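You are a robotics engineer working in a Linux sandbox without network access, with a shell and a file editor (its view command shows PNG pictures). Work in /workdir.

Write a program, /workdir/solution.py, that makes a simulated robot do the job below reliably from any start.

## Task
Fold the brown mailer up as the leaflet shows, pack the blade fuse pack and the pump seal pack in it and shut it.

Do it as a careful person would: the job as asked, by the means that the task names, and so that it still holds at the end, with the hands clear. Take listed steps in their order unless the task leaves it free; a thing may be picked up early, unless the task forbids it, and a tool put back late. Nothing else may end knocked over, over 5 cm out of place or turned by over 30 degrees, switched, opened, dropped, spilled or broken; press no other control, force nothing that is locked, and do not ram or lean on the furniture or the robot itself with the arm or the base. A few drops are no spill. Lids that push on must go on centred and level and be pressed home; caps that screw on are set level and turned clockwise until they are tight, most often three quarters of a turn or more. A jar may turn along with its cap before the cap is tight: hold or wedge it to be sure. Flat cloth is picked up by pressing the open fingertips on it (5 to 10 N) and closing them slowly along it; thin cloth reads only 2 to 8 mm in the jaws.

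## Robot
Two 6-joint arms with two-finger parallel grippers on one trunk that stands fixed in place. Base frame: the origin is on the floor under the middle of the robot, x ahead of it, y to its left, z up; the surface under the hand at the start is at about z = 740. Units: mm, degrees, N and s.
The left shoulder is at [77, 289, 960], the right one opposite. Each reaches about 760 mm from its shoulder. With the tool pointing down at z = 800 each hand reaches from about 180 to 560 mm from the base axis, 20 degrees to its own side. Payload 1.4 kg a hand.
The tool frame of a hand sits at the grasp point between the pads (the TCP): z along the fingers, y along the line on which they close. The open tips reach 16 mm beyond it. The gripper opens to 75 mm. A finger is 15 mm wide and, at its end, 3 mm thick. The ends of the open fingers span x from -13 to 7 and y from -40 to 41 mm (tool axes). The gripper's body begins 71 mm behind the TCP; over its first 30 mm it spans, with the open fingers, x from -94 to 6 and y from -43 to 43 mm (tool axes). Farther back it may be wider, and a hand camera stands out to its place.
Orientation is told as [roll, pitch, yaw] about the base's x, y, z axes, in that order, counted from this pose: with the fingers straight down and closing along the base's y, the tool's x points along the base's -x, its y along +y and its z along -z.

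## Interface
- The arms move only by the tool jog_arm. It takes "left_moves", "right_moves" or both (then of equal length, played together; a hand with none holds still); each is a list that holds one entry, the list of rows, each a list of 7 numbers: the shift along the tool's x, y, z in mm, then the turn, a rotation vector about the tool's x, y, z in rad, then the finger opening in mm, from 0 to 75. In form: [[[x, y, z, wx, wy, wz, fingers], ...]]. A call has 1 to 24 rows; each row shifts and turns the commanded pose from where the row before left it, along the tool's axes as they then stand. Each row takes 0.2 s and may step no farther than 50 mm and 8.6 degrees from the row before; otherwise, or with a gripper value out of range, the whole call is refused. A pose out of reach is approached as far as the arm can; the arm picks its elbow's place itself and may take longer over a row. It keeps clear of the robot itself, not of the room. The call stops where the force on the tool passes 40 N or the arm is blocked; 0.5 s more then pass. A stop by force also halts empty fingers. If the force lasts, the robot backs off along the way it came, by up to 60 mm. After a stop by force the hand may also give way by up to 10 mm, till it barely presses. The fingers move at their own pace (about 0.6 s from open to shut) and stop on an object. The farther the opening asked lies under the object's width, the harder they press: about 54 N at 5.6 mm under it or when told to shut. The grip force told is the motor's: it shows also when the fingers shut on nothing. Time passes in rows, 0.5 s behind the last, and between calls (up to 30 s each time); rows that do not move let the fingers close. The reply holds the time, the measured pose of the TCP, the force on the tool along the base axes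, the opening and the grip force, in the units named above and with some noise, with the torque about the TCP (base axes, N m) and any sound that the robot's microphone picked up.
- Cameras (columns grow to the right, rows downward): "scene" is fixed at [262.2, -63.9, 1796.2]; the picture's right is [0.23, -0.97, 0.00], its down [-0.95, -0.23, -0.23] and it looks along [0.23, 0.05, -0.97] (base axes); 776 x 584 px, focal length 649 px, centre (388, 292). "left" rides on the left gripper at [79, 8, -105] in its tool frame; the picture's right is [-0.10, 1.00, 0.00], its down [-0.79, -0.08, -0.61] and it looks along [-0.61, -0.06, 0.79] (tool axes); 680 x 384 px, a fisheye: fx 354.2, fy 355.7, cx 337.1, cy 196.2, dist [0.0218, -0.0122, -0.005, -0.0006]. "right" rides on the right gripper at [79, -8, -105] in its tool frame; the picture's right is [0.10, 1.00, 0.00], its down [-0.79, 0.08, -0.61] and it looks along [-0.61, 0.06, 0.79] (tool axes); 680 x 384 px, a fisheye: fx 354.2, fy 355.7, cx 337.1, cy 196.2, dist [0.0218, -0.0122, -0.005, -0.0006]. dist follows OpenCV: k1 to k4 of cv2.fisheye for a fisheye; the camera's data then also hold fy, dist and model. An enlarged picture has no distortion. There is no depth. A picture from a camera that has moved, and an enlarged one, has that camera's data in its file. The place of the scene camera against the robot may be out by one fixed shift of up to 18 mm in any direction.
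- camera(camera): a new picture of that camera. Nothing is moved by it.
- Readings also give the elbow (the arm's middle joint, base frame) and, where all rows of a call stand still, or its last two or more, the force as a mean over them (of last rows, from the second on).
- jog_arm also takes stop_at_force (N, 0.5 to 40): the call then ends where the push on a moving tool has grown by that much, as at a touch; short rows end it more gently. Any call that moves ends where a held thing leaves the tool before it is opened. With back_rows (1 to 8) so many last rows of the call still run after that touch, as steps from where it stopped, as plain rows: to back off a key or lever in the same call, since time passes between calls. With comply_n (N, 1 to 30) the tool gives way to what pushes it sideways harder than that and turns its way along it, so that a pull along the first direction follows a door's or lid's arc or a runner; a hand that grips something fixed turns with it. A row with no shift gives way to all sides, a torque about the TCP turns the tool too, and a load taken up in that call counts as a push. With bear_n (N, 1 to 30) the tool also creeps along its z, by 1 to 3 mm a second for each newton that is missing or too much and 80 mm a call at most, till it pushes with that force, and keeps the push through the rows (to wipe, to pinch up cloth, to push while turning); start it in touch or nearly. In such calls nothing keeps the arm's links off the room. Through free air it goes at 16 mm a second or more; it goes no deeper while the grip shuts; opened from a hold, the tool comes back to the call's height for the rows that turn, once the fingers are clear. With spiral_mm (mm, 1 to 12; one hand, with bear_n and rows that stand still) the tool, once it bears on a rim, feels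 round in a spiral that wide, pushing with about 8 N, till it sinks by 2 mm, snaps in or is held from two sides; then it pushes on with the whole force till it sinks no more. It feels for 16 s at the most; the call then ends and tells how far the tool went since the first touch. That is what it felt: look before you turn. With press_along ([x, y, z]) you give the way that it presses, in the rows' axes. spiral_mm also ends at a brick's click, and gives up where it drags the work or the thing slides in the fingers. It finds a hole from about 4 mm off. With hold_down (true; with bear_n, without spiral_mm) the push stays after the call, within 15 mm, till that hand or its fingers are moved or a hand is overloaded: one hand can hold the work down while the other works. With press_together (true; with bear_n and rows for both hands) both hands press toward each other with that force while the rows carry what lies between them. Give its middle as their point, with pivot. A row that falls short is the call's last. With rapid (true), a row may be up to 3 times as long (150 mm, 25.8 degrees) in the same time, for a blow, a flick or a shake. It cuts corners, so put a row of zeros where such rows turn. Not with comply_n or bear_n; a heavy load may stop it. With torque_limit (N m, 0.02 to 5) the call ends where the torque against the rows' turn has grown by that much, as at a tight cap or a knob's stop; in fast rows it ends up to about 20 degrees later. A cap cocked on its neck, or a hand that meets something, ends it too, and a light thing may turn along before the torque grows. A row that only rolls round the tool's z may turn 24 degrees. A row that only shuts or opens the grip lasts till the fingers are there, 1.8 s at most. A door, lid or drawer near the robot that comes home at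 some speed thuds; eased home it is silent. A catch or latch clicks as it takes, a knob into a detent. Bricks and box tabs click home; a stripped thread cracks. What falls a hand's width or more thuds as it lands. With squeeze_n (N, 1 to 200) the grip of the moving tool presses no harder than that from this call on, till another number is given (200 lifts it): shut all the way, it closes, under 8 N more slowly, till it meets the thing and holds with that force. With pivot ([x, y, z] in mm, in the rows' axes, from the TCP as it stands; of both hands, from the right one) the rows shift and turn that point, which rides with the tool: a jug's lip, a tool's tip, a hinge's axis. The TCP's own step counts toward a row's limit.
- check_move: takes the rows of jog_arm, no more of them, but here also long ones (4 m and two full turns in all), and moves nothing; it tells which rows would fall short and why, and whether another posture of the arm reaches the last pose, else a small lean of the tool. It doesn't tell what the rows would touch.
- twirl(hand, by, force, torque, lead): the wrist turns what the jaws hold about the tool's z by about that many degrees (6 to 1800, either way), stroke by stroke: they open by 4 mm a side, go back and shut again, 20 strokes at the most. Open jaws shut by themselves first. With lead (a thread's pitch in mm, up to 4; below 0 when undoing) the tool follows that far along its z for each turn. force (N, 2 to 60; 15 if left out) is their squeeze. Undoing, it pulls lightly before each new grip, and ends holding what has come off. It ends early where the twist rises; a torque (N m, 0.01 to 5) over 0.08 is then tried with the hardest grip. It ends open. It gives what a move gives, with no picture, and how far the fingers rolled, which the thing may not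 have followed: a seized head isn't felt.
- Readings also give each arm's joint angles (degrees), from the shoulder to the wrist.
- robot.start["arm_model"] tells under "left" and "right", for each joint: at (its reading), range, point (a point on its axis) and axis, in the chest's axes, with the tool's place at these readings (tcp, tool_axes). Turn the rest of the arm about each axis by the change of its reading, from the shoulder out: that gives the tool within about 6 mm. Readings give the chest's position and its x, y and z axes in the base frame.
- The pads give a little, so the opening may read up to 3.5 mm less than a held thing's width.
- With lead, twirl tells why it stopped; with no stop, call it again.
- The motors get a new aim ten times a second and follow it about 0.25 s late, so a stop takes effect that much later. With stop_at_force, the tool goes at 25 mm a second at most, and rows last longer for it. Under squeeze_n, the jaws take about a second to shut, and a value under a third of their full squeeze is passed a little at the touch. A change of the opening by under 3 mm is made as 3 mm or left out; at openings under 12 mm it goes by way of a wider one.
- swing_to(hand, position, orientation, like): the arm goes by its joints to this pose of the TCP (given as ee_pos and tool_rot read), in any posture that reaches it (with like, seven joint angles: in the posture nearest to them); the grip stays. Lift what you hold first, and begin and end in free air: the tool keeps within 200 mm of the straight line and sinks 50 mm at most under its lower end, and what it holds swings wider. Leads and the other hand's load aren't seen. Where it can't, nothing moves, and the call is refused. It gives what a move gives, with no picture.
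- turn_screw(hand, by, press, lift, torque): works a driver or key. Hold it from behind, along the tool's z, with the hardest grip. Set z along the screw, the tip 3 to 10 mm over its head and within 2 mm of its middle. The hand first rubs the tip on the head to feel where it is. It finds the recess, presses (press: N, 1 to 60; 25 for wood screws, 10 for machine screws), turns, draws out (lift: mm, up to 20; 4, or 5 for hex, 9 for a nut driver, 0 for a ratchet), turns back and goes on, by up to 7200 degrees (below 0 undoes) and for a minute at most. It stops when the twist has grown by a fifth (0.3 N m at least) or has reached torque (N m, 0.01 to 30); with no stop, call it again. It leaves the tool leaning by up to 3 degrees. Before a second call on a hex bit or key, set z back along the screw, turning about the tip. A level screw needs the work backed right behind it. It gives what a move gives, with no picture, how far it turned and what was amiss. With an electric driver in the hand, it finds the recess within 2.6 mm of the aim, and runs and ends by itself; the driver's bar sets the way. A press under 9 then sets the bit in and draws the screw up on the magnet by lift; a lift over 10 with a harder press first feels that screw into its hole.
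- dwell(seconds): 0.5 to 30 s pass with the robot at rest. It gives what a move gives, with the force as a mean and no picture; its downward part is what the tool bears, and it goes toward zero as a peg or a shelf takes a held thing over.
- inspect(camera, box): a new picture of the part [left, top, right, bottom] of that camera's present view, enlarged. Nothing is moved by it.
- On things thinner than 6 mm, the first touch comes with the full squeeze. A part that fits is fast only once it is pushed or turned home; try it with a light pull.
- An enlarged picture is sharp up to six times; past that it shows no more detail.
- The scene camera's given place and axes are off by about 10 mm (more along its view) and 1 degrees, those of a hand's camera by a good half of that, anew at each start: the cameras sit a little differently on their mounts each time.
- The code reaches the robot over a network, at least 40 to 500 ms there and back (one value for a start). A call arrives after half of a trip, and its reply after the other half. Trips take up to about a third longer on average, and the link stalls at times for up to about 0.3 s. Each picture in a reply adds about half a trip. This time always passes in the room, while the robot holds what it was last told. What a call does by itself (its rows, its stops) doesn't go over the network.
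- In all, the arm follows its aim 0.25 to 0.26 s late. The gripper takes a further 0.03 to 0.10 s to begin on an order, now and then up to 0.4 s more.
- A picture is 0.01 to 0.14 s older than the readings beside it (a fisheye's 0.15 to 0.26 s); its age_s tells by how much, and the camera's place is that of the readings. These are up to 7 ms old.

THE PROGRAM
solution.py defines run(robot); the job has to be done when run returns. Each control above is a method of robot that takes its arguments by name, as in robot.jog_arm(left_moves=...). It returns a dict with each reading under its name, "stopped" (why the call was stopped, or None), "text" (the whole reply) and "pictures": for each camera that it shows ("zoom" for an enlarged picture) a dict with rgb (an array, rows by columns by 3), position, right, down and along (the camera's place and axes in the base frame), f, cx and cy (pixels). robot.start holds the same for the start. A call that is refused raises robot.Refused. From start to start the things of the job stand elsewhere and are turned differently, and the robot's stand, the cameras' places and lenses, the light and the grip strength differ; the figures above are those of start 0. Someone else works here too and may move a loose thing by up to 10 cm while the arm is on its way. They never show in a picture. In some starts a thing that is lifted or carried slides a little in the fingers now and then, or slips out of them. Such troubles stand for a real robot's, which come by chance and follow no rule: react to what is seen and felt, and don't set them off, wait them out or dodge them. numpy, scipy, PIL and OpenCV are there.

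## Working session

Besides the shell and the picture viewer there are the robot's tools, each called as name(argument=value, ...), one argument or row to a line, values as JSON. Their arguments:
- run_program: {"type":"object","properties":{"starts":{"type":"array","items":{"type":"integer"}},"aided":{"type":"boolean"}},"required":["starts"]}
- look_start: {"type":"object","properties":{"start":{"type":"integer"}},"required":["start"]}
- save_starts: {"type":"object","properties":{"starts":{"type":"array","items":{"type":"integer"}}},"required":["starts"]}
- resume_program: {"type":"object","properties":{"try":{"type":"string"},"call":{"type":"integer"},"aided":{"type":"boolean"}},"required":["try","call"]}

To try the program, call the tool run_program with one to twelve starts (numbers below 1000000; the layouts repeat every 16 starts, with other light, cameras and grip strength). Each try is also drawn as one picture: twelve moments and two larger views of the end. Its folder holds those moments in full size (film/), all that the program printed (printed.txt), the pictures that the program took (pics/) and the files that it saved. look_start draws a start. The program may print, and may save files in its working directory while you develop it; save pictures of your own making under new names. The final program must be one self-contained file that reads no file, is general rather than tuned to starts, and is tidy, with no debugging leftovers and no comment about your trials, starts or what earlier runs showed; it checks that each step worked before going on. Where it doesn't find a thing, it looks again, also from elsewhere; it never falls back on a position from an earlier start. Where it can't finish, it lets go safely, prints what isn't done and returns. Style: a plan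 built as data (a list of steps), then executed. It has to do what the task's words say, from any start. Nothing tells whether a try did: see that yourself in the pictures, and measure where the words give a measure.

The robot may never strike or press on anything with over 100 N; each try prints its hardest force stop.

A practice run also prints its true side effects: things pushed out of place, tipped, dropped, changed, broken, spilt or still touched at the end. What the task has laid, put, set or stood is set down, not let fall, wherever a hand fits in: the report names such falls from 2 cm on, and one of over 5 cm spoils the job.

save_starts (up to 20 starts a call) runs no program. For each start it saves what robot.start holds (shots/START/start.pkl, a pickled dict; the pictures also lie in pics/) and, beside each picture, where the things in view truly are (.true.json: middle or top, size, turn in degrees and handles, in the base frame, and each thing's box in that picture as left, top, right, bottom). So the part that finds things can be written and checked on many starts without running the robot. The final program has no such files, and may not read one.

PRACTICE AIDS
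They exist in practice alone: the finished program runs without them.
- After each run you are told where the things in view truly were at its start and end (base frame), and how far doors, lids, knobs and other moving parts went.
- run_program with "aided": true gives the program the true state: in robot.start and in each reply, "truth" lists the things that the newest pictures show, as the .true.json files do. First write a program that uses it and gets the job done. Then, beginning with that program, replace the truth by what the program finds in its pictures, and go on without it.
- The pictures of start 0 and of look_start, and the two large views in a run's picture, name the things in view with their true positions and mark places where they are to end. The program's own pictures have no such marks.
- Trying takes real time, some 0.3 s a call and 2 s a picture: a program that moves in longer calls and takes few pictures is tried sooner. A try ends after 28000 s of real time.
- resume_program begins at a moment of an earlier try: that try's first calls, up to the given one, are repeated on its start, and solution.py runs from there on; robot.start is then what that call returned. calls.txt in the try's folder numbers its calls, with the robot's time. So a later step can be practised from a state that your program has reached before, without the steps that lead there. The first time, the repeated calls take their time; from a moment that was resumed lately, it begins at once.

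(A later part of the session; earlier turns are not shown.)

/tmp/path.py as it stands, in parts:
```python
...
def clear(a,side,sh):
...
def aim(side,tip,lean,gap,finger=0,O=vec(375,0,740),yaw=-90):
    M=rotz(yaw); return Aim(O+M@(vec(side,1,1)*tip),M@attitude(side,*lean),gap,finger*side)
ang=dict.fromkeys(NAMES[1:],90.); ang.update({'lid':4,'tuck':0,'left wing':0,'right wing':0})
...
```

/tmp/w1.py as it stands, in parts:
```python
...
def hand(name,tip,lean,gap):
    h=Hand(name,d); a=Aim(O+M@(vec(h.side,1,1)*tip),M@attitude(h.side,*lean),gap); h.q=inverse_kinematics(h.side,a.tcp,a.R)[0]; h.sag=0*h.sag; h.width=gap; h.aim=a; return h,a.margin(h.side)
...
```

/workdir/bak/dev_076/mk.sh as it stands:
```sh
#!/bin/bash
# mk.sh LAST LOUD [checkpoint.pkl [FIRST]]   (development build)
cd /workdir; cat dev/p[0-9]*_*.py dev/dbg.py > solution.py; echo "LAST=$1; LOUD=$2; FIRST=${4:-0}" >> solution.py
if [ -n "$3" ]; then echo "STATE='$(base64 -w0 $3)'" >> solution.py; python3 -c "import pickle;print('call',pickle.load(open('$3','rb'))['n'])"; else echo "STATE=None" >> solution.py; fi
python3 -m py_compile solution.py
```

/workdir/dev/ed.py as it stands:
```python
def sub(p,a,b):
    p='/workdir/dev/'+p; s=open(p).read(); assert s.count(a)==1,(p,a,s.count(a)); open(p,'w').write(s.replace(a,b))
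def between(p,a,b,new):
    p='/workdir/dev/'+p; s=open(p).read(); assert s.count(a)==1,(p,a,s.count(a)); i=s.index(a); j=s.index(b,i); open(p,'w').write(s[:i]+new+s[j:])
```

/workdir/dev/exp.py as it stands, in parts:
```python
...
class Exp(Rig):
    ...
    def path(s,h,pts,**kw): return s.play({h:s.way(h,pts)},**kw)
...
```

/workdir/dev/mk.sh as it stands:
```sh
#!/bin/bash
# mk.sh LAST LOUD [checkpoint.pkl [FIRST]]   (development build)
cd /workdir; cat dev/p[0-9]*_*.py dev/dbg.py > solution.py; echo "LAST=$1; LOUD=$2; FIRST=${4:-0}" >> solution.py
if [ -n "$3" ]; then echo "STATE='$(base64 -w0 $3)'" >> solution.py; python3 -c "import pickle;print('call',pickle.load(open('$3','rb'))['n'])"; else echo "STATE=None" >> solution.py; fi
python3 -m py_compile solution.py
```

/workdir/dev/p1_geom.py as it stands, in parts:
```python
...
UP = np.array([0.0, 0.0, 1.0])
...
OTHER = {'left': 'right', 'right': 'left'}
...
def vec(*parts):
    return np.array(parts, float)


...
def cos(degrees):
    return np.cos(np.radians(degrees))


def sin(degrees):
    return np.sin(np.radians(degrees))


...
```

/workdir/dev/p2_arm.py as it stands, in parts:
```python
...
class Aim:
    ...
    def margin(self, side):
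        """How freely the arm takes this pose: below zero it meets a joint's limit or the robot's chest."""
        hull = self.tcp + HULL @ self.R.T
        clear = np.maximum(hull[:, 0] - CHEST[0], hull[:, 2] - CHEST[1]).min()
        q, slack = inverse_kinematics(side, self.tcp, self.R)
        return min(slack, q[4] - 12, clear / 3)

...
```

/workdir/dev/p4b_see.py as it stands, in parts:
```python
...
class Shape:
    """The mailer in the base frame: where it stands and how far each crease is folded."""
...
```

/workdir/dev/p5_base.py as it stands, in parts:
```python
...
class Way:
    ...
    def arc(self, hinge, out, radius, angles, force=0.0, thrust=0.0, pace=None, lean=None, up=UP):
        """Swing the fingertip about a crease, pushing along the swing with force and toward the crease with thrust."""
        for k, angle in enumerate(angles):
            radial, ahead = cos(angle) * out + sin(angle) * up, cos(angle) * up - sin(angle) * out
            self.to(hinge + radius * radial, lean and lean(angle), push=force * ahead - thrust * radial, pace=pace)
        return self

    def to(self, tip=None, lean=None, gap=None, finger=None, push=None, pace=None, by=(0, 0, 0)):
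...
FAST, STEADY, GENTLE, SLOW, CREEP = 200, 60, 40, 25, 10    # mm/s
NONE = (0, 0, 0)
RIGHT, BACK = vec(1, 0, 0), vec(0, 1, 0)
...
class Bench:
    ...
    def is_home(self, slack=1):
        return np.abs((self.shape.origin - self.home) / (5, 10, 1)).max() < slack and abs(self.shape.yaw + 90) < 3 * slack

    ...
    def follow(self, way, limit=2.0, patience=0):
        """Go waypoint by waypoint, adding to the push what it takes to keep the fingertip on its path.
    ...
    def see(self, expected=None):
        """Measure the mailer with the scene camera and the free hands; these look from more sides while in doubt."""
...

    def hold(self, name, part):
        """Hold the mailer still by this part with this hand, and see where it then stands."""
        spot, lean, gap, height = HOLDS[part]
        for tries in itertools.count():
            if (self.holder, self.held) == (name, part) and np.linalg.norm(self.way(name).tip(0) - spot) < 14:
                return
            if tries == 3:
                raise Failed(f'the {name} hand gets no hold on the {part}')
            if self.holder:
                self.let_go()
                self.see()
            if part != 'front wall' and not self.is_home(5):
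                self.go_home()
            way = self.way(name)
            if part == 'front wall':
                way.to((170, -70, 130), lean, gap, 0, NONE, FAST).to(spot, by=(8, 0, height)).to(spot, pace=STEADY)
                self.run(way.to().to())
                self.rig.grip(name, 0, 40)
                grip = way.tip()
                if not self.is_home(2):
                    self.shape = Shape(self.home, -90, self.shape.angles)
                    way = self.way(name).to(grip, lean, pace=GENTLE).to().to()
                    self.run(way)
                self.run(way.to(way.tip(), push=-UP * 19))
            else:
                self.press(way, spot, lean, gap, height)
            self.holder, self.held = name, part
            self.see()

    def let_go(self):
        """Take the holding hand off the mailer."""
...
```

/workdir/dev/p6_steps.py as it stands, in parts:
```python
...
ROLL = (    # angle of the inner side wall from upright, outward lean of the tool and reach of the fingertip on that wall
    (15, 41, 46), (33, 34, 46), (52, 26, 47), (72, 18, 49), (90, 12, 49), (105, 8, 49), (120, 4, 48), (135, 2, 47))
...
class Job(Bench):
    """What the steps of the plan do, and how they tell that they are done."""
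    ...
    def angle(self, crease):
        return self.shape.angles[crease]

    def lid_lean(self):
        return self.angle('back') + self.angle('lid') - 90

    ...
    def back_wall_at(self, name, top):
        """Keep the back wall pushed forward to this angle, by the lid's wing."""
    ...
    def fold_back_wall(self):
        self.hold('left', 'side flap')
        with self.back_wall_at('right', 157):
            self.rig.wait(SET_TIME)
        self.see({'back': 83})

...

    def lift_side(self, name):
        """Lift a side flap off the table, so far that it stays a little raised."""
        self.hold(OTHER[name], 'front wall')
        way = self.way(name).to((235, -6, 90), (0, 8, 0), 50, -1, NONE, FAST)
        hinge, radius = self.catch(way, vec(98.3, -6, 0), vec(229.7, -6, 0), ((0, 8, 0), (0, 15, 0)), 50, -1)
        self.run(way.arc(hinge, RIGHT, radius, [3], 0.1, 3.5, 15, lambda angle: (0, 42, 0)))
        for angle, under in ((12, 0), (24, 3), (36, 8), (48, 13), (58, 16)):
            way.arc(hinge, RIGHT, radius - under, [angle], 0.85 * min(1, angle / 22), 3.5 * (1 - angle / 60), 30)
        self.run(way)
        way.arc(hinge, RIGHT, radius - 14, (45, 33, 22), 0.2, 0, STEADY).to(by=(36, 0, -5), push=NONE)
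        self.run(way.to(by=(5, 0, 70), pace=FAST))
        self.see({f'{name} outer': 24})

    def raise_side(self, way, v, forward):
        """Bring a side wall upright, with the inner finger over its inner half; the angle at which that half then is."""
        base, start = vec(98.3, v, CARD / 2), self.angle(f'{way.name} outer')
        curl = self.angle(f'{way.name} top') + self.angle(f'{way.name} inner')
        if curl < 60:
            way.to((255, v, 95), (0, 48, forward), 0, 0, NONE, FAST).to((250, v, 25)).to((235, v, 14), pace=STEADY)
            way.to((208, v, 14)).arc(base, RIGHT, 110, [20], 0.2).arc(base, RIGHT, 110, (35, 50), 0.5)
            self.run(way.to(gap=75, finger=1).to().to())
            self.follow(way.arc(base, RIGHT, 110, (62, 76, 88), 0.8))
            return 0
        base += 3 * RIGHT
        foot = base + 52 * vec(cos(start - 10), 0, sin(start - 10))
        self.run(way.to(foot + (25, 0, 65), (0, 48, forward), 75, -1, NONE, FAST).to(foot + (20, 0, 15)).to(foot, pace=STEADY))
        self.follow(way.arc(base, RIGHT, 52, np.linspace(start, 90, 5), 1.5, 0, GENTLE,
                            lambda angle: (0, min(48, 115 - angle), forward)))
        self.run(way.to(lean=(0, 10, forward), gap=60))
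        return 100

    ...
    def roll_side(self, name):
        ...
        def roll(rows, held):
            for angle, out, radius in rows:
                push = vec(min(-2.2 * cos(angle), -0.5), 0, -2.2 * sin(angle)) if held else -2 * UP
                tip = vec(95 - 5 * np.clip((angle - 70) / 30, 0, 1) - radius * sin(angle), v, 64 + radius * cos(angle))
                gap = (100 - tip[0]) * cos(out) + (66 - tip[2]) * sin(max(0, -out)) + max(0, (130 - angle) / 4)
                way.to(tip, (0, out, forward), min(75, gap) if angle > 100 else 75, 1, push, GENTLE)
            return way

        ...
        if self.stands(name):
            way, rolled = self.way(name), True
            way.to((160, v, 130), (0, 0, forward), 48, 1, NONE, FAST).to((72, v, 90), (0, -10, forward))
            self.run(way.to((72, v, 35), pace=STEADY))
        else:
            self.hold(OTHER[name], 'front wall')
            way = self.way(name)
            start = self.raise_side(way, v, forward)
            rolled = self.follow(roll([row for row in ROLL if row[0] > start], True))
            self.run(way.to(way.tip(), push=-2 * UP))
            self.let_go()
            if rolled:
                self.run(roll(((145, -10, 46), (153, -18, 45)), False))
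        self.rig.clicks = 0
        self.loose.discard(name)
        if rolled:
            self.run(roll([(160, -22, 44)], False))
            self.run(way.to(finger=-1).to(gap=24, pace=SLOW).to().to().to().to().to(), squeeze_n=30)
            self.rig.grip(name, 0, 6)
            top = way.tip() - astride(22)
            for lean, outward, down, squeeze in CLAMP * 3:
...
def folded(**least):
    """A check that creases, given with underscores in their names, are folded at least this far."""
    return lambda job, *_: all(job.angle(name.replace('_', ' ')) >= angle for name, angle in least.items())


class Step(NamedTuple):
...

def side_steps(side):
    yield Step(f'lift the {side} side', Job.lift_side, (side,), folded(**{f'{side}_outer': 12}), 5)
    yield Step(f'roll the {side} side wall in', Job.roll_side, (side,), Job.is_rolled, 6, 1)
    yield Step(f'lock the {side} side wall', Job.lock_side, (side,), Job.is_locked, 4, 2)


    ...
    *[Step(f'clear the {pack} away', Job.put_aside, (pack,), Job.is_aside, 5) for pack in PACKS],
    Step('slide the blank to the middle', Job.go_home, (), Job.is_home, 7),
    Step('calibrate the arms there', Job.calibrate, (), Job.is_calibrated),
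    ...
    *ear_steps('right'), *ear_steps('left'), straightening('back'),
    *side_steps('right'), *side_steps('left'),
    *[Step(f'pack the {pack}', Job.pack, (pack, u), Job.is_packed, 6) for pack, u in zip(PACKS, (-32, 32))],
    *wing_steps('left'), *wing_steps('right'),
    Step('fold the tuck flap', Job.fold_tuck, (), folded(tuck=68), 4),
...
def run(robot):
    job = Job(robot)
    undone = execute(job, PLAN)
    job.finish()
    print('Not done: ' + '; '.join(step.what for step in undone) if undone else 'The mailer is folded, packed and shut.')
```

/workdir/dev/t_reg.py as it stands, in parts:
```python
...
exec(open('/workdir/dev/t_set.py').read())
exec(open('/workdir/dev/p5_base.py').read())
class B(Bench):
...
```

```bash
cd /workdir; cat > /tmp/e1.py <<'E'
import sys; sys.path.insert(0,'dev')
from ed import sub, between
S='p6_steps.py'; B='p5_base.py'
sub(S,"self.back_wall_at('right', 157)","self.back_wall_at('right', 150)")
sub(S,'''    def lift_side(self, name):
''','''    def is_lid_back(self, _):
        return self.lid_lean() < 2.5

    def push_lid_back(self, name):
        """Nudge the lid back, so that its wing is out of a side wall's way."""
        self.hold(OTHER[name], 'front wall')
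        way, hinge, start = self.way(name), vec(62, 55.2, 64.4), 90 - self.lid_lean()
        way.to((170, -20, 185), (90, 35, 32), 0, 0, NONE, FAST).arc(hinge, -BACK, 88, [start - 22])
        self.run(way.arc(hinge, -BACK, 88, [start - 4], pace=STEADY))
        self.follow(way.arc(hinge, -BACK, 88, (90, 93), 0.8, 0, GENTLE), 1.0)
        self.run(way.arc(hinge, -BACK, 88, [68], 0, 0, STEADY).to((170, -20, 185), pace=FAST))
        self.see({'lid': 90 - self.angle('back')})

    def lift_side(self, name):
''')
sub(S,'''        """Bring a side wall upright, with the inner finger over its inner half; the angle at which that half then is."""''',
'''        """Bring a side wall upright, with the inner finger over its inner half.
        Gives the angle at which that half then is; None if the wall has caught on something."""''')
sub(S,'''            self.follow(way.arc(base, RIGHT, 110, (62, 76, 88), 0.8))
            return 0
''','''            if self.follow(way.arc(base, RIGHT, 110, (62, 76, 88), 0.8)):
                return 0
            self.run(way.arc(base, RIGHT, 110, (55, 35), 0.2).to(by=45 * RIGHT, push=NONE))
            return None
''')
sub(S,'''            rolled = self.follow(roll([row for row in ROLL if row[0] > start], True))
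            self.run(way.to(way.tip(), push=-2 * UP))
            self.let_go()
            if rolled:
''','''            rolled = start is not None and self.follow(roll([row for row in ROLL if row[0] > start], True))
            self.run(way.to(way.tip(), push=-2 * UP))
            if rolled:
                self.let_go()
''')
sub(S,'''def side_steps(side):
    yield Step(f'lift the {side} side', Job.lift_side, (side,), folded(**{f'{side}_outer': 12}), 5)
    yield Step(f'roll the {side} side wall in', Job.roll_side, (side,), Job.is_rolled, 6, 1)
    yield Step(f'lock the {side} side wall', Job.lock_side, (side,), Job.is_locked, 4, 2)
''','''def side_steps(side, *first):
    yield from first
    yield Step(f'lift the {side} side', Job.lift_side, (side,), folded(**{f'{side}_outer': 12}), 5)
    yield Step(f'roll the {side} side wall in', Job.roll_side, (side,), Job.is_rolled, 6, 1 + len(first))
    yield Step(f'lock the {side} side wall', Job.lock_side, (side,), Job.is_locked, 4, 2)
''')
sub(S,'''    *side_steps('right'), *side_steps('left'),
''','''    *side_steps('right'),
    *side_steps('left', Step('lean the lid back', Job.push_lid_back, ('left',), Job.is_lid_back, 4, needed=False)),
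''')
sub(B,'''            if (self.holder, self.held) == (name, part) and np.linalg.norm(self.way(name).tip(0) - spot) < 14:
                return
''','''            if self.holder and not self.is_home(5):
                self.steer(self.holder, -10 * UP)
            elif (self.holder, self.held) == (name, part) and np.linalg.norm(self.way(name).tip(0) - spot) < 14:
                return
''')
sub(B,'''                grip = way.tip()
                if not self.is_home(2):
                    self.shape = Shape(self.home, -90, self.shape.angles)
                    way = self.way(name).to(grip, lean, pace=GENTLE).to().to()
                    self.run(way)
                self.run(way.to(way.tip(), push=-UP * 19))
''','''                if not self.is_home(2):
                    self.steer(name, NONE)
                way = self.way(name)
                self.run(way.to(way.tip(), push=-UP * 19))
''')
sub(B,'''    def hold(self, name, part):
''','''    def steer(self, name, push):
        """Bring the mailer back to its place with the hand that has hold of it."""
        way = self.way(name)
        tip, R = way.tip(), way.M.T @ way.hand.aim.R
        self.shape = Shape(self.home, -90, self.shape.angles)
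        way = self.way(name).to(push=push).to(tip, pace=GENTLE)
        way.aims[-1].R = way.M @ R
        self.run(way.to().to())

    def hold(self, name, part):
''')
E
python3 /tmp/e1.py; dev/mk.sh 40 0; cat dev/fake.py; python3 dev/fake.py 12 | grep -v 'body vs' | tail -30
```

```text
"""kinematic dry run of solution.py: python3 dev/fake.py [start]"""
import sys,pickle,json,numpy as np,os
sys.path.insert(0,'/workdir'); os.makedirs('/tmp/fake',exist_ok=True); os.chdir('/tmp/fake')
import solution as S
from scipy.spatial.transform import Rotation as Rot
class Fake:
    class Refused(Exception): pass
    def __init__(s,n):
        s.start=pickle.load(open(f'/workdir/shots/{n}/start.pkl','rb')); s.start['truth']=json.load(open([f'/workdir/shots/{n}/pics/'+f for f in os.listdir(f'/workdir/shots/{n}/pics') if 'scene' in f and 'true' in f][0]))['things']
        s.P={h:[np.array(s.start[h+'_ee_pos']),Rot.from_euler('xyz',s.start[h+'_tool_rot'],degrees=True).as_matrix()@np.diag([-1.,1,-1]),75] for h in S.SIDE}; s.t=0
        if S.STATE:
            d=pickle.loads(S.base64.b64decode(S.STATE)); s.start['truth']=None
            for h in S.SIDE: s.P[h]=[*d['hands'][h]['command'],d['hands'][h]['opening']]
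    def reply(s):
        s.start["time"]=100 if S.STATE else 0
        r=dict(text='click' if sys._getframe(1).f_code.co_name=='jog_arm' else '',stopped=None,time=s.t)
        for h,(p,R,g) in s.P.items():
            r[h+'_ee_pos']=p; r[h+'_tool_rot']=Rot.from_matrix(R@np.diag([-1.,1,-1])).as_euler('xyz',degrees=True); r[h+'_finger_gap']=g; r[h+'_joint angles']=[0]*7
        return r
    def jog_arm(s,**k):
        for h in S.SIDE:
            for r in k.get(h+'_moves',[[]])[0]:
                assert np.linalg.norm(r[:3])<50 and np.linalg.norm(r[3:6])<.15 and 0<=r[6]<=75
                p,R,_=s.P[h]; s.P[h]=[p+R@r[:3],R@S.rot(r[3:6]),r[6]]
        s.t+=.7+.2*len((k.get('left_moves') or k.get('right_moves'))[0]); return s.reply()
    def swing_to(s,**k): return s.reply()
    def dwell(s,seconds): s.t+=seconds; return s.reply()
    def camera(s,camera): return dict(pictures={camera:dict(s.start['pictures'][camera])})
S.FAKE=True
_here=S.Hand.here
def here(self,finger=0): return self.aim.by_finger(finger) if hasattr(self,"aim") else _here(self,finger)
S.Hand.here=here
S.FAKE=True
n=int(sys.argv[1]) if sys.argv[1:] else 12; F=Fake(n); T={t['name']:t for t in json.load(open(f'/workdir/shots/{n}/pics/000_scene.true.json'))['things']}
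EDGE={0:225,1:200,2:265,3:295,4:165,5:275,6:170,7:335,8:250,9:265,10:175,11:145,12:230,13:180,14:145,15:225}
P={k:(S.vec(*T[k]['centre'][:2],740),T[k]['yaw']) for k in S.PACKS}; packed=set()
def survey(J):
    J.park(*S.SIDE)
    if J.surveyed is None: m=T['brown mailer']; J.shape=S.Shape(S.vec(*m['centre'][:2],740),m['yaw'],J.shape.angles)
    return True
S.Bench.survey=survey; S.table_front=lambda v:EDGE[n]; S.Bench.view=lambda *a:None; S.find_pack=lambda v,k,*a:P[k]
_grip=S.Rig.grip
def grip(s,name,o,sq=200):
    _grip(s,name,o,sq); k='blade fuse pack' if name=='left' else 'pump seal pack'; f=sys._getframe(1).f_code.co_name
    if f=='put_aside': P[k]=(s.hands[name].aim.tip*S.vec(1,1,0)+S.UP*740,0)
    if f=='pack': packed.add(k)
    if sq==12: s.hands[name].width=50
    return s.hands[name].width
S.Rig.grip=grip; S.PLAN=[s._replace(done=lambda J,k,_:k in packed) if s.done is S.Job.is_packed else s for s in S.PLAN]
if os.path.exists('log.txt'): os.remove('log.txt')
F.start["time"]=100 if S.STATE else 0
S.run(F)
  !! fold_front_wall:1395 right motor vs tuck 8 wp8
  !! fold_tuck:1622 right ik -9  wp2 q=[ 26.3  49.4  30.   96.6  67.3 -61.6]
steps 0 1 3 3 4 6 7 8 10 12 14 16 18 19 20 22 23 24 25 26 27 28 29 30 31 32 33 DONE t=911
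```

```bash
cd /workdir; dev/mk.sh 25 0 runs/083_start21/ck_21.pkl; python3 dev/fake.py 5 | tail -30; cat /tmp/path.py 2>/dev/null | head -40
```

```text
call 394
  !! push_lid_back:1456 left body vs tuck 8 wp0
  !! push_lid_back:1456 left body vs tuck 6 wp0
  !! roll_side:1525 left motor vs tuck 9 wp0
  !! roll_side:1526 left motor vs tuck 9 wp0
  !! roll_side:1529 left motor vs tuck 9 wp1
  !! roll_side:1533 left motor vs tuck 8 wp0
  !! roll_side:1534 left motor vs tuck 8 wp0
  !! act:1964 left motor vs tuck 9 wp0
  !! roll_side:1546 left motor vs tuck 9 wp0
steps 21 22 23 24  t=108
import sys; sys.path.insert(0,'/workdir')
import solution as S, numpy as np, cv2
from solution import *
def clear(a,side,sh):
    P,L=cloud(a)
    ax, at = forward_kinematics(side, inverse_kinematics(side, a.tcp, a.R)[0])[2:]; o = -side * ax[4]; e1 = ax[3]; e2 = np.cross(o, e1)
    mot = np.array([at[4] + o * d + r * (cos(t) * e1 + sin(t) * e2) for d in (35, 55, 78, 100) for t in range(0, 360, 20) for r in (16, 33)])
    ex=a.tcp+np.array([(x,y,z) for x in np.linspace(-94,6,8) for y in (-62,62) for z in (-50,-65,-80)])@a.R.T
    P=np.r_[P,mot,ex]; L=np.r_[L,['motor']*len(mot),['slide']*len(ex)]; best={}
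    for j,name in enumerate(NAMES):
        Q=(P-sh.t[j])@sh.R[j]
        for i in np.flatnonzero(np.abs(Q[:,2]-1.35)<25):
            e=max(0,-cv2.pointPolygonTest(np.float32(PANELS[name][3]),(float(Q[i,0]),float(Q[i,1])),True)); d=np.hypot(e,Q[i,2]-1.35)-1.35
            k=(str(L[i]),name)
            if d<18 and d<best.get(k,99): best[k]=round(d)
    return best
def aim(side,tip,lean,gap,finger=0,O=vec(375,0,740),yaw=-90):
    M=rotz(yaw); return Aim(O+M@(vec(side,1,1)*tip),M@attitude(side,*lean),gap,finger*side)
ang=dict.fromkeys(NAMES[1:],90.); ang.update({'lid':4,'tuck':0,'left wing':0,'right wing':0})
sh=Shape(vec(375,0,740),-90,ang)
if __name__=='__main__':
  for side in (-1,):
    A=aim(side,*WATCH[0],60); B=aim(side,(94.5,-5,90),(80,-2,11),44); C=aim(side,(94.5,-5,69),(80,-2,11),44)
    for a in [*A.toward(B,10),C]: print((a.tip-sh.origin).round(),clear(a,side,sh))
```

```bash
cd /workdir; cat > /tmp/p2.py <<'E'
import sys; sys.path.insert(0,'/tmp')
from path import *
for lean in ((90,35,32),(90,35,42),(90,25,45),(90,45,40),(70,35,42)):
  for l in (12,0):
    ang.update({'lid':l}); sh=Shape(vec(375,0,740),-90,ang)
    a_=90-l; hinge=vec(62,55.2,64.4); out=[]
    for t in (a_-22,a_-1):
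        a=aim(-1,hinge+88*vec(0,-cos(t),sin(t)),lean,0); out.append((round(a.margin(-1)),clear(a,-1,sh)))
    a=aim(-1,(170,-20,185),lean,0)
    print(lean,l,out,round(a.margin(-1)))
E
python3 /tmp/p2.py
```

```text
(90, 35, 32) 12 [(37, {('slide', 'tuck'): 11}), (44, {('tip', 'lid'): -1, ('finger', 'lid'): 3, ('tip', 'tuck'): 3, ('finger', 'tuck'): -1, ('body', 'tuck'): 12, ('tip', 'left wing'): 10, ('finger', 'left wing'): 7})] 31
(90, 35, 32) 0 [(41, {}), (47, {('tip', 'lid'): -1, ('finger', 'lid'): 6, ('tip', 'tuck'): 7, ('finger', 'tuck'): 8, ('body', 'tuck'): 17, ('tip', 'left wing'): 11, ('finger', 'left wing'): 9})] 31
(90, 35, 42) 12 [(28, {}), (35, {('tip', 'lid'): -1, ('finger', 'lid'): 6, ('tip', 'tuck'): 6, ('finger', 'tuck'): 7, ('body', 'tuck'): 17, ('tip', 'left wing'): 11, ('finger', 'left wing'): 9})] 21
(90, 35, 42) 0 [(32, {}), (38, {('tip', 'lid'): -1, ('finger', 'lid'): 9, ('tip', 'tuck'): 10, ('finger', 'tuck'): 11, ('tip', 'left wing'): 12, ('finger', 'left wing'): 12})] 21
(90, 25, 45) 12 [(33, {}), (39, {('tip', 'lid'): -1, ('finger', 'lid'): 7, ('tip', 'tuck'): 6, ('finger', 'tuck'): 8, ('body', 'tuck'): 13, ('tip', 'left wing'): 13, ('finger', 'left wing'): 13})] 22
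(90, 25, 45) 0 [(37, {}), (42, {('tip', 'lid'): -1, ('finger', 'lid'): 10, ('tip', 'tuck'): 10, ('finger', 'tuck'): 12, ('tip', 'left wing'): 15, ('finger', 'left wing'): 15})] 22
(90, 45, 40) 12 [(24, {}), (30, {('tip', 'lid'): -1, ('finger', 'lid'): 5, ('tip', 'tuck'): 5, ('finger', 'tuck'): 6, ('tip', 'left wing'): 9, ('finger', 'left wing'): 6})] 18
(90, 45, 40) 0 [(27, {}), (34, {('tip', 'lid'): -1, ('finger', 'lid'): 7, ('tip', 'tuck'): 9, ('finger', 'tuck'): 11, ('tip', 'left wing'): 10, ('finger', 'left wing'): 9})] 18
(70, 35, 42) 12 [(31, {}), (37, {('tip', 'lid'): -1, ('finger', 'lid'): 5, ('tip', 'tuck'): 0, ('finger', 'tuck'): -1, ('body', 'tuck'): 16, ('tip', 'left wing'): 11, ('finger', 'left wing'): 10})] 24
(70, 35, 42) 0 [(34, {}), (41, {('tip', 'lid'): 0, ('finger', 'lid'): 9, ('tip', 'tuck'): 5, ('finger', 'tuck'): 8, ('tip', 'left wing'): 12, ('finger', 'left wing'): 12})] 24
```

```bash
cd /workdir; sed -i 's/(170, -20, 185), (90, 35, 32)/(170, -20, 185), (90, 35, 43)/' dev/p6_steps.py; sed -n '/^24 pack/,/^25 /p' runs/083_start16/log.txt | cut -c1-170; for s in 16 25 17; do sed -n '/^30 fold the tuck/,/^31 /p' runs/083_start$s/log.txt | grep -v '^      \.\|!!'| cut -c1-170; done
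```

```text
24 pack the blade fuse pack call 504 t=930
      .508 pick l[390 93 132] e[0 1 -3] p[-0 0 0] g74 |  | 379 3 -87
      .509 pick l[391 45 69] e[0 -1 -2] p[-0 0 0] g74 |  | 379 3 -87
      .511 pick l[395 70 35] e[-0 1 -3] p[-0 0 0] g74 |  | 379 3 -87
      .513 pick l[395 90  4] e[0 0 -1] p[-0 0 0] g74 |  | 379 3 -87
      .516 pick l[395 92 22] e[0 2 1] p[-0 0 0] g48 |  | 379 3 -87
  >>#517 stopped in row 1 (left hand): the held thing left the tool; the commanded pose is now the measured one
      .524 pick l[395 85 133] e[0 1 -0] p[-0 0 0] g75 |  | 379 3 -87
      .525 pick l[395 84 80] e[0 -1 -3] p[-0 0 0] g75 |  | 379 3 -87
      .527 pick l[396 89 41] e[1 -0 -2] p[-0 0 0] g75 |  | 379 3 -87
      .529 pick l[395 90  4] e[0 0 1] p[-0 0 0] g75 |  | 379 3 -87
      .532 pick l[394 90 18] e[-1 0 -1] p[-0 0 0] g47 |  | 379 3 -87
      .534 put_aside l[394 93 18] e[1 2 1] p[-0 0 0] g47 |  | 379 3 -87
      .536 put_aside l[394 92  2] e[0 0 0] p[-0 0 0] g47 |  | 379 3 -87
      .538 park l[442 -92 189] e[0 0 4] p[-0 0 0] g75 |  | 379 3 -87
      .539 see l[230 -30 236] e[-1 -0 3] p[-0 0 0] g75 |  | 379 3 -87
   #542 381,-10,-89 d2,-13,-2 q324/334 v3
24 pack the blade fuse pack call 545 t=970
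      .549 pick l[391 85 129] e[1 -8 -6] p[-0 0 0] g75 |  | 379 3 -87
      .550 pick l[392 44 68] e[1 -2 -2] p[-0 0 0] g75 |  | 379 3 -87
      .552 pick l[395 66 35] e[1 -1 -2] p[-0 0 0] g75 |  | 379 3 -87
      .554 pick l[394 89  4] e[1 -0 -1] p[-0 0 0] g75 |  | 379 3 -87
      .557 pick l[395 91 23] e[1 2 2] p[-0 0 0] g47 |  | 379 3 -87
      .560 pack l[31 -5 90] e[-1 -1 -2] p[-0 0 0] g47 |  | 379 3 -87
      .562 pack l[34 4 19] e[2 -2 -3] p[-0 0 0] g47 |  | 379 3 -87
      .563 pack l[33 4 11] e[1 -2 5] p[-0 0 0] g47 |  | 379 3 -87
      .565 pack l[93 -23 132] e[1 1 2] p[-0 0 0] g55 |  | 379 3 -87
      .566 see l[230 -30 238] e[-1 -0 5] p[-0 0 0] g55 |  | 379 3 -87
   #569 381,-11,-89 d2,-14,-2 q349/366 v3
25 pack the pump seal pack call 573 t=1001
30 fold the tuck flap call 662 t=1193
   #696 359,-4,-90 d1,-12,-3 q324/331 v3 L77 lid=11 tk=35
30 fold the tuck flap call 696 t=1239
   #702 367,-1,-90 d2,-14,-2 q189/209 v2 tk=41(35)
   #728 367,-0,-90 d2,-13,-2 q395/404 v3 L63 lid=9 tk=72
31 tilt the lid call 728 t=1290
30 fold the tuck flap call 625 t=1243
   #650 369,-10,-86 d5,10,2 q356/365 v3 L33 lid=8 tk=68 wR=87(95)
30 fold the tuck flap call 650 t=1287
   #655 368,-10,-86 d4,10,2 q161/164 v2
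   #673 369,-10,-86 d5,10,1 q360/369 v3 L55 lid=10 tk=75 wR=87(95)
31 tilt the lid call 673 t=1332
30 fold the tuck flap call 574 t=1049
   #593 363,-2,-89 d-3,4,1 q396/403 v3 L57 lid=7 tk=76(73)
31 tilt the lid call 593 t=1083
```

```bash
cd /workdir; for s in 16 17 18 20 25 28; do echo "== $s"; grep -v '^      \.\|!!' runs/083_start$s/log.txt | sed -n '1,/^6 lift/p' | cut -c1-120 | grep -v cal | paste -sd' ' | sed 's/slide the blank to the middle//g; s/ q[0-9/]* v[0-9]//g; s/call [0-9]* t=[0-9]*//g; s/  */ /g'; done
```

```text
== 16
 #44 402,-54,-127 d-0,-14,-2 #81 377,-8,-127 d2,-12,-2 #91 370,3,-98 d3,-12,-2 #101 372,1,-93 d3,-12,-2 #111 371,1,-92 d3,-12,-2 #155 371,1,-92 d3,-12,-2
== 17
 #36 436,-184,-92 d-1,4,-0 #76 380,-19,-92 d-2,5,0 eBR=-5(0) #86 367,2,-90 d-3,5,0 eFR=-5(0) eBR=-6(0) #130 367,2,-90 d-3,5,0
== 18
 #36 462,-149,-87 d11,8,2 #73 381,-19,-87 d6,6,2 #83 367,2,-90 d5,6,1 eFR=-4(0) eBR=-4(0) #127 367,-1,-90 d5,3,1
== 20
 #44 359,-88,-75 d-1,2,0 #81 372,-8,-73 d-1,2,-0 #91 370,-1,-87 d-1,3,1 #135 371,-3,-88 d-0,1,0
== 25
 #40 489,57,-150 d3,12,1 #94 387,5,-153 d5,9,1 #104 379,10,-128 d5,9,2 #114 371,7,-100 d4,9,2 #124 368,4,-94 d5,10,1 #134 370,-1,-90 d6,10,1 #178 368,-0,-90 d4,11,1
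== 28
 #42 426,-54,-80 d3,-2,-1 #77 373,-5,-80 d4,-1,-1 #87 368,-2,-88 d4,-1,-1 #131 368,-2,-87 d4,-1,-0
```

```bash
cd /workdir; sed -n '/^30 fold the tuck flap call 662/,/call 696/p' runs/083_start16/log.txt | grep -v '!!'| cut -c1-170;  sed -n '/^30 fold the tuck flap call 574/,/^31/p' runs/083_start17/log.txt | grep -v '!!'| cut -c1-170
```

```text
30 fold the tuck flap call 662 t=1193
      .663 fold_tuck r[52 39 212] e[0 -0 -1] p[0 0 0] g50 |  | 359 5 -88
      .665 fold_tuck r[54 11 182] e[2 1 -1] p[0 1.7 0 ] g2 | B=88 lid=9 tk=70 | 359 5 -88
      .666 fold_tuck r[53 13 183] e[1 1 -0] p[0  2.3 -5.2] g2 |  | 359 5 -88
      .667 fold_tuck r[54  8 173] e[2 3 -0] p[0  2.1 -4.5] g14 | B=91 lid=18 tk=57 | 359 5 -88
      .668 fold_tuck r[53  7 173] e[1 5 7] p[-0.1 1.8 -4.2] g18 |  | 359 5 -88
      .669 fold_tuck r[53  7 174] e[1 5 7] p[-0.2 1.3 -4.8] g18 |  | 359 5 -88
      .670 fold_tuck r[53  7 173] e[1 5 7] p[-0.3 0.8 -5.5] g18 |  | 359 5 -88
      .671 fold_tuck r[52  7 173] e[0 5 7] p[-0.4 0.4 -6.2] g18 |  | 359 5 -88
      .672 fold_tuck r[53  7 173] e[1 2 13] p[-0.4 -0.1 -6.6] g25 | tk=55 | 359 5 -88
      .673 fold_tuck r[52  7 173] e[0 3 13] p[-0.4 0.2 -7 ] g25 |  | 359 5 -88
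      .674 fold_tuck r[52  8 173] e[0 3 13] p[-0.3 0.5 -7.2] g25 |  | 359 5 -88
      .675 fold_tuck r[53  7 172] e[1 3 12] p[-0.2 0.6 -7.3] g25 |  | 359 5 -88
      .676 fold_tuck r[52 14 172] e[-0 4 16] p[-0.2 0.9 -7.3] g25 | tk=57 | 359 5 -88
      .677 fold_tuck r[51 13 171] e[-1 3 15] p[-0.1 1 -7.3] g25 |  | 359 5 -88
      .678 fold_tuck r[51 13 171] e[-1 3 15] p[-0  1.2 -7.4] g25 |  | 359 5 -88
      .679 fold_tuck r[50 13 171] e[-2 3 15] p[0  1.2 -7.4] g25 |  | 359 5 -88
      .680 fold_tuck r[50 21 170] e[-2 5 17] p[0.1 1.4 -7.3] g25 |  | 359 5 -88
      .681 fold_tuck r[51 21 169] e[-1 4 15] p[0.2 1.4 -7.3] g25 |  | 359 5 -88
      .682 fold_tuck r[51 21 169] e[-1 4 15] p[0.2 1.4 -7.3] g25 |  | 359 5 -88
      .683 fold_tuck r[51 21 169] e[-1 4 15] p[0.2 1.4 -7.3] g25 |  | 359 5 -88
      .684 fold_tuck r[51 21 169] e[-1 3 16] p[0.2 1.4 -7.3] g25 |  | 359 5 -88
      .685 fold_tuck r[51 21 169] e[-1 3 16] p[0.2 1.5 -7.3] g25 |  | 359 5 -88
      .686 fold_tuck r[51 21 169] e[-1 3 16] p[0.2 1.5 -7.3] g25 |  | 359 5 -88
      .687 fold_tuck r[51 21 169] e[-1 3 16] p[0.2 1.6 -7.3] g25 |  | 359 5 -88
      .689 fold_tuck r[173 -36 222] e[3 9 2] p[0 0 0] g44 | lid=9 tk=35 | 359 5 -88
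      .690 let_go l[56 -60 45] e[1 2 1] p[-0 0 0] g3 |  | 358 8 -87
      .692 let_go l[172 -63 131] e[2 7 1] p[-0 0 0] g36 |  | 358 8 -87
      .693 see l[231 -36 228] e[2 1 -5] p[-0 0 0] g36 r[231 -31 231] e[1 0 -2] p[0 0 0] g44 |  | 358 8 -87
   #696 359,-4,-90 d1,-12,-3 q324/331 v3 L77 lid=11 tk=35
30 fold the tuck flap call 696 t=1239
30 fold the tuck flap call 574 t=1049
      .575 fold_tuck r[52 47 214] e[0 2 1] p[0 0 0] g50 |  | 366 -10 -90
      .577 fold_tuck r[54 15 181] e[2 2 -2] p[-0  1.7 0 ] g2 | tk=73 | 366 -10 -90
      .578 fold_tuck r[53 16 182] e[1 1 -1] p[-0  2.2 -5.1] g2 |  | 366 -10 -90
      .579 fold_tuck r[54  9 172] e[2 1 -3] p[0  2 -4.6] g13 | lid=9 tk=87 | 366 -10 -90
      .580 fold_tuck r[54  6 164] e[2 0 -4] p[-0.2 1.8 -4 ] g18 | lid=11 tk=97 | 366 -10 -90
      .581 fold_tuck r[54  9 161] e[2 2 -1] p[-0.3 1.8 -3.5] g25 | tk=104 | 366 -10 -90
      .582 fold_tuck r[52 15 159] e[0 2 2] p[-0.5 1.8 -3.4] g25 | lid=6 tk=111 | 366 -10 -90
      .583 fold_tuck r[53 21 157] e[1 1 2] p[-0.6 1.7 -3.5] g25 | lid=4 tk=118 | 366 -10 -90
      .584 fold_tuck r[53 20 152] e[1 -1 -3] p[-0.6 1.7 -3.7] g25 | lid=6 tk=126 | 366 -10 -90
      .586 fold_tuck r[175 -35 221] e[5 10 1] p[0 0 0] g44 | lid=8 tk=73 | 366 -10 -90
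      .587 let_go l[57 -59 47] e[1 2 3] p[-0 0 0] g2 |  | 365 -7 -90
      .589 let_go l[171 -59 134] e[1 11 4] p[-0 0 0] g36 |  | 366 -6 -90
      .590 see l[231 -34 232] e[0 -2 -1] p[-0 0 0] g36 r[232 -35 230] e[2 -0 -3] p[0 0 0] g44 |  | 366 -6 -90
   #593 363,-2,-89 d-3,4,1 q396/403 v3 L57 lid=7 tk=76(73)
31 tilt the lid call 593 t=1083
```

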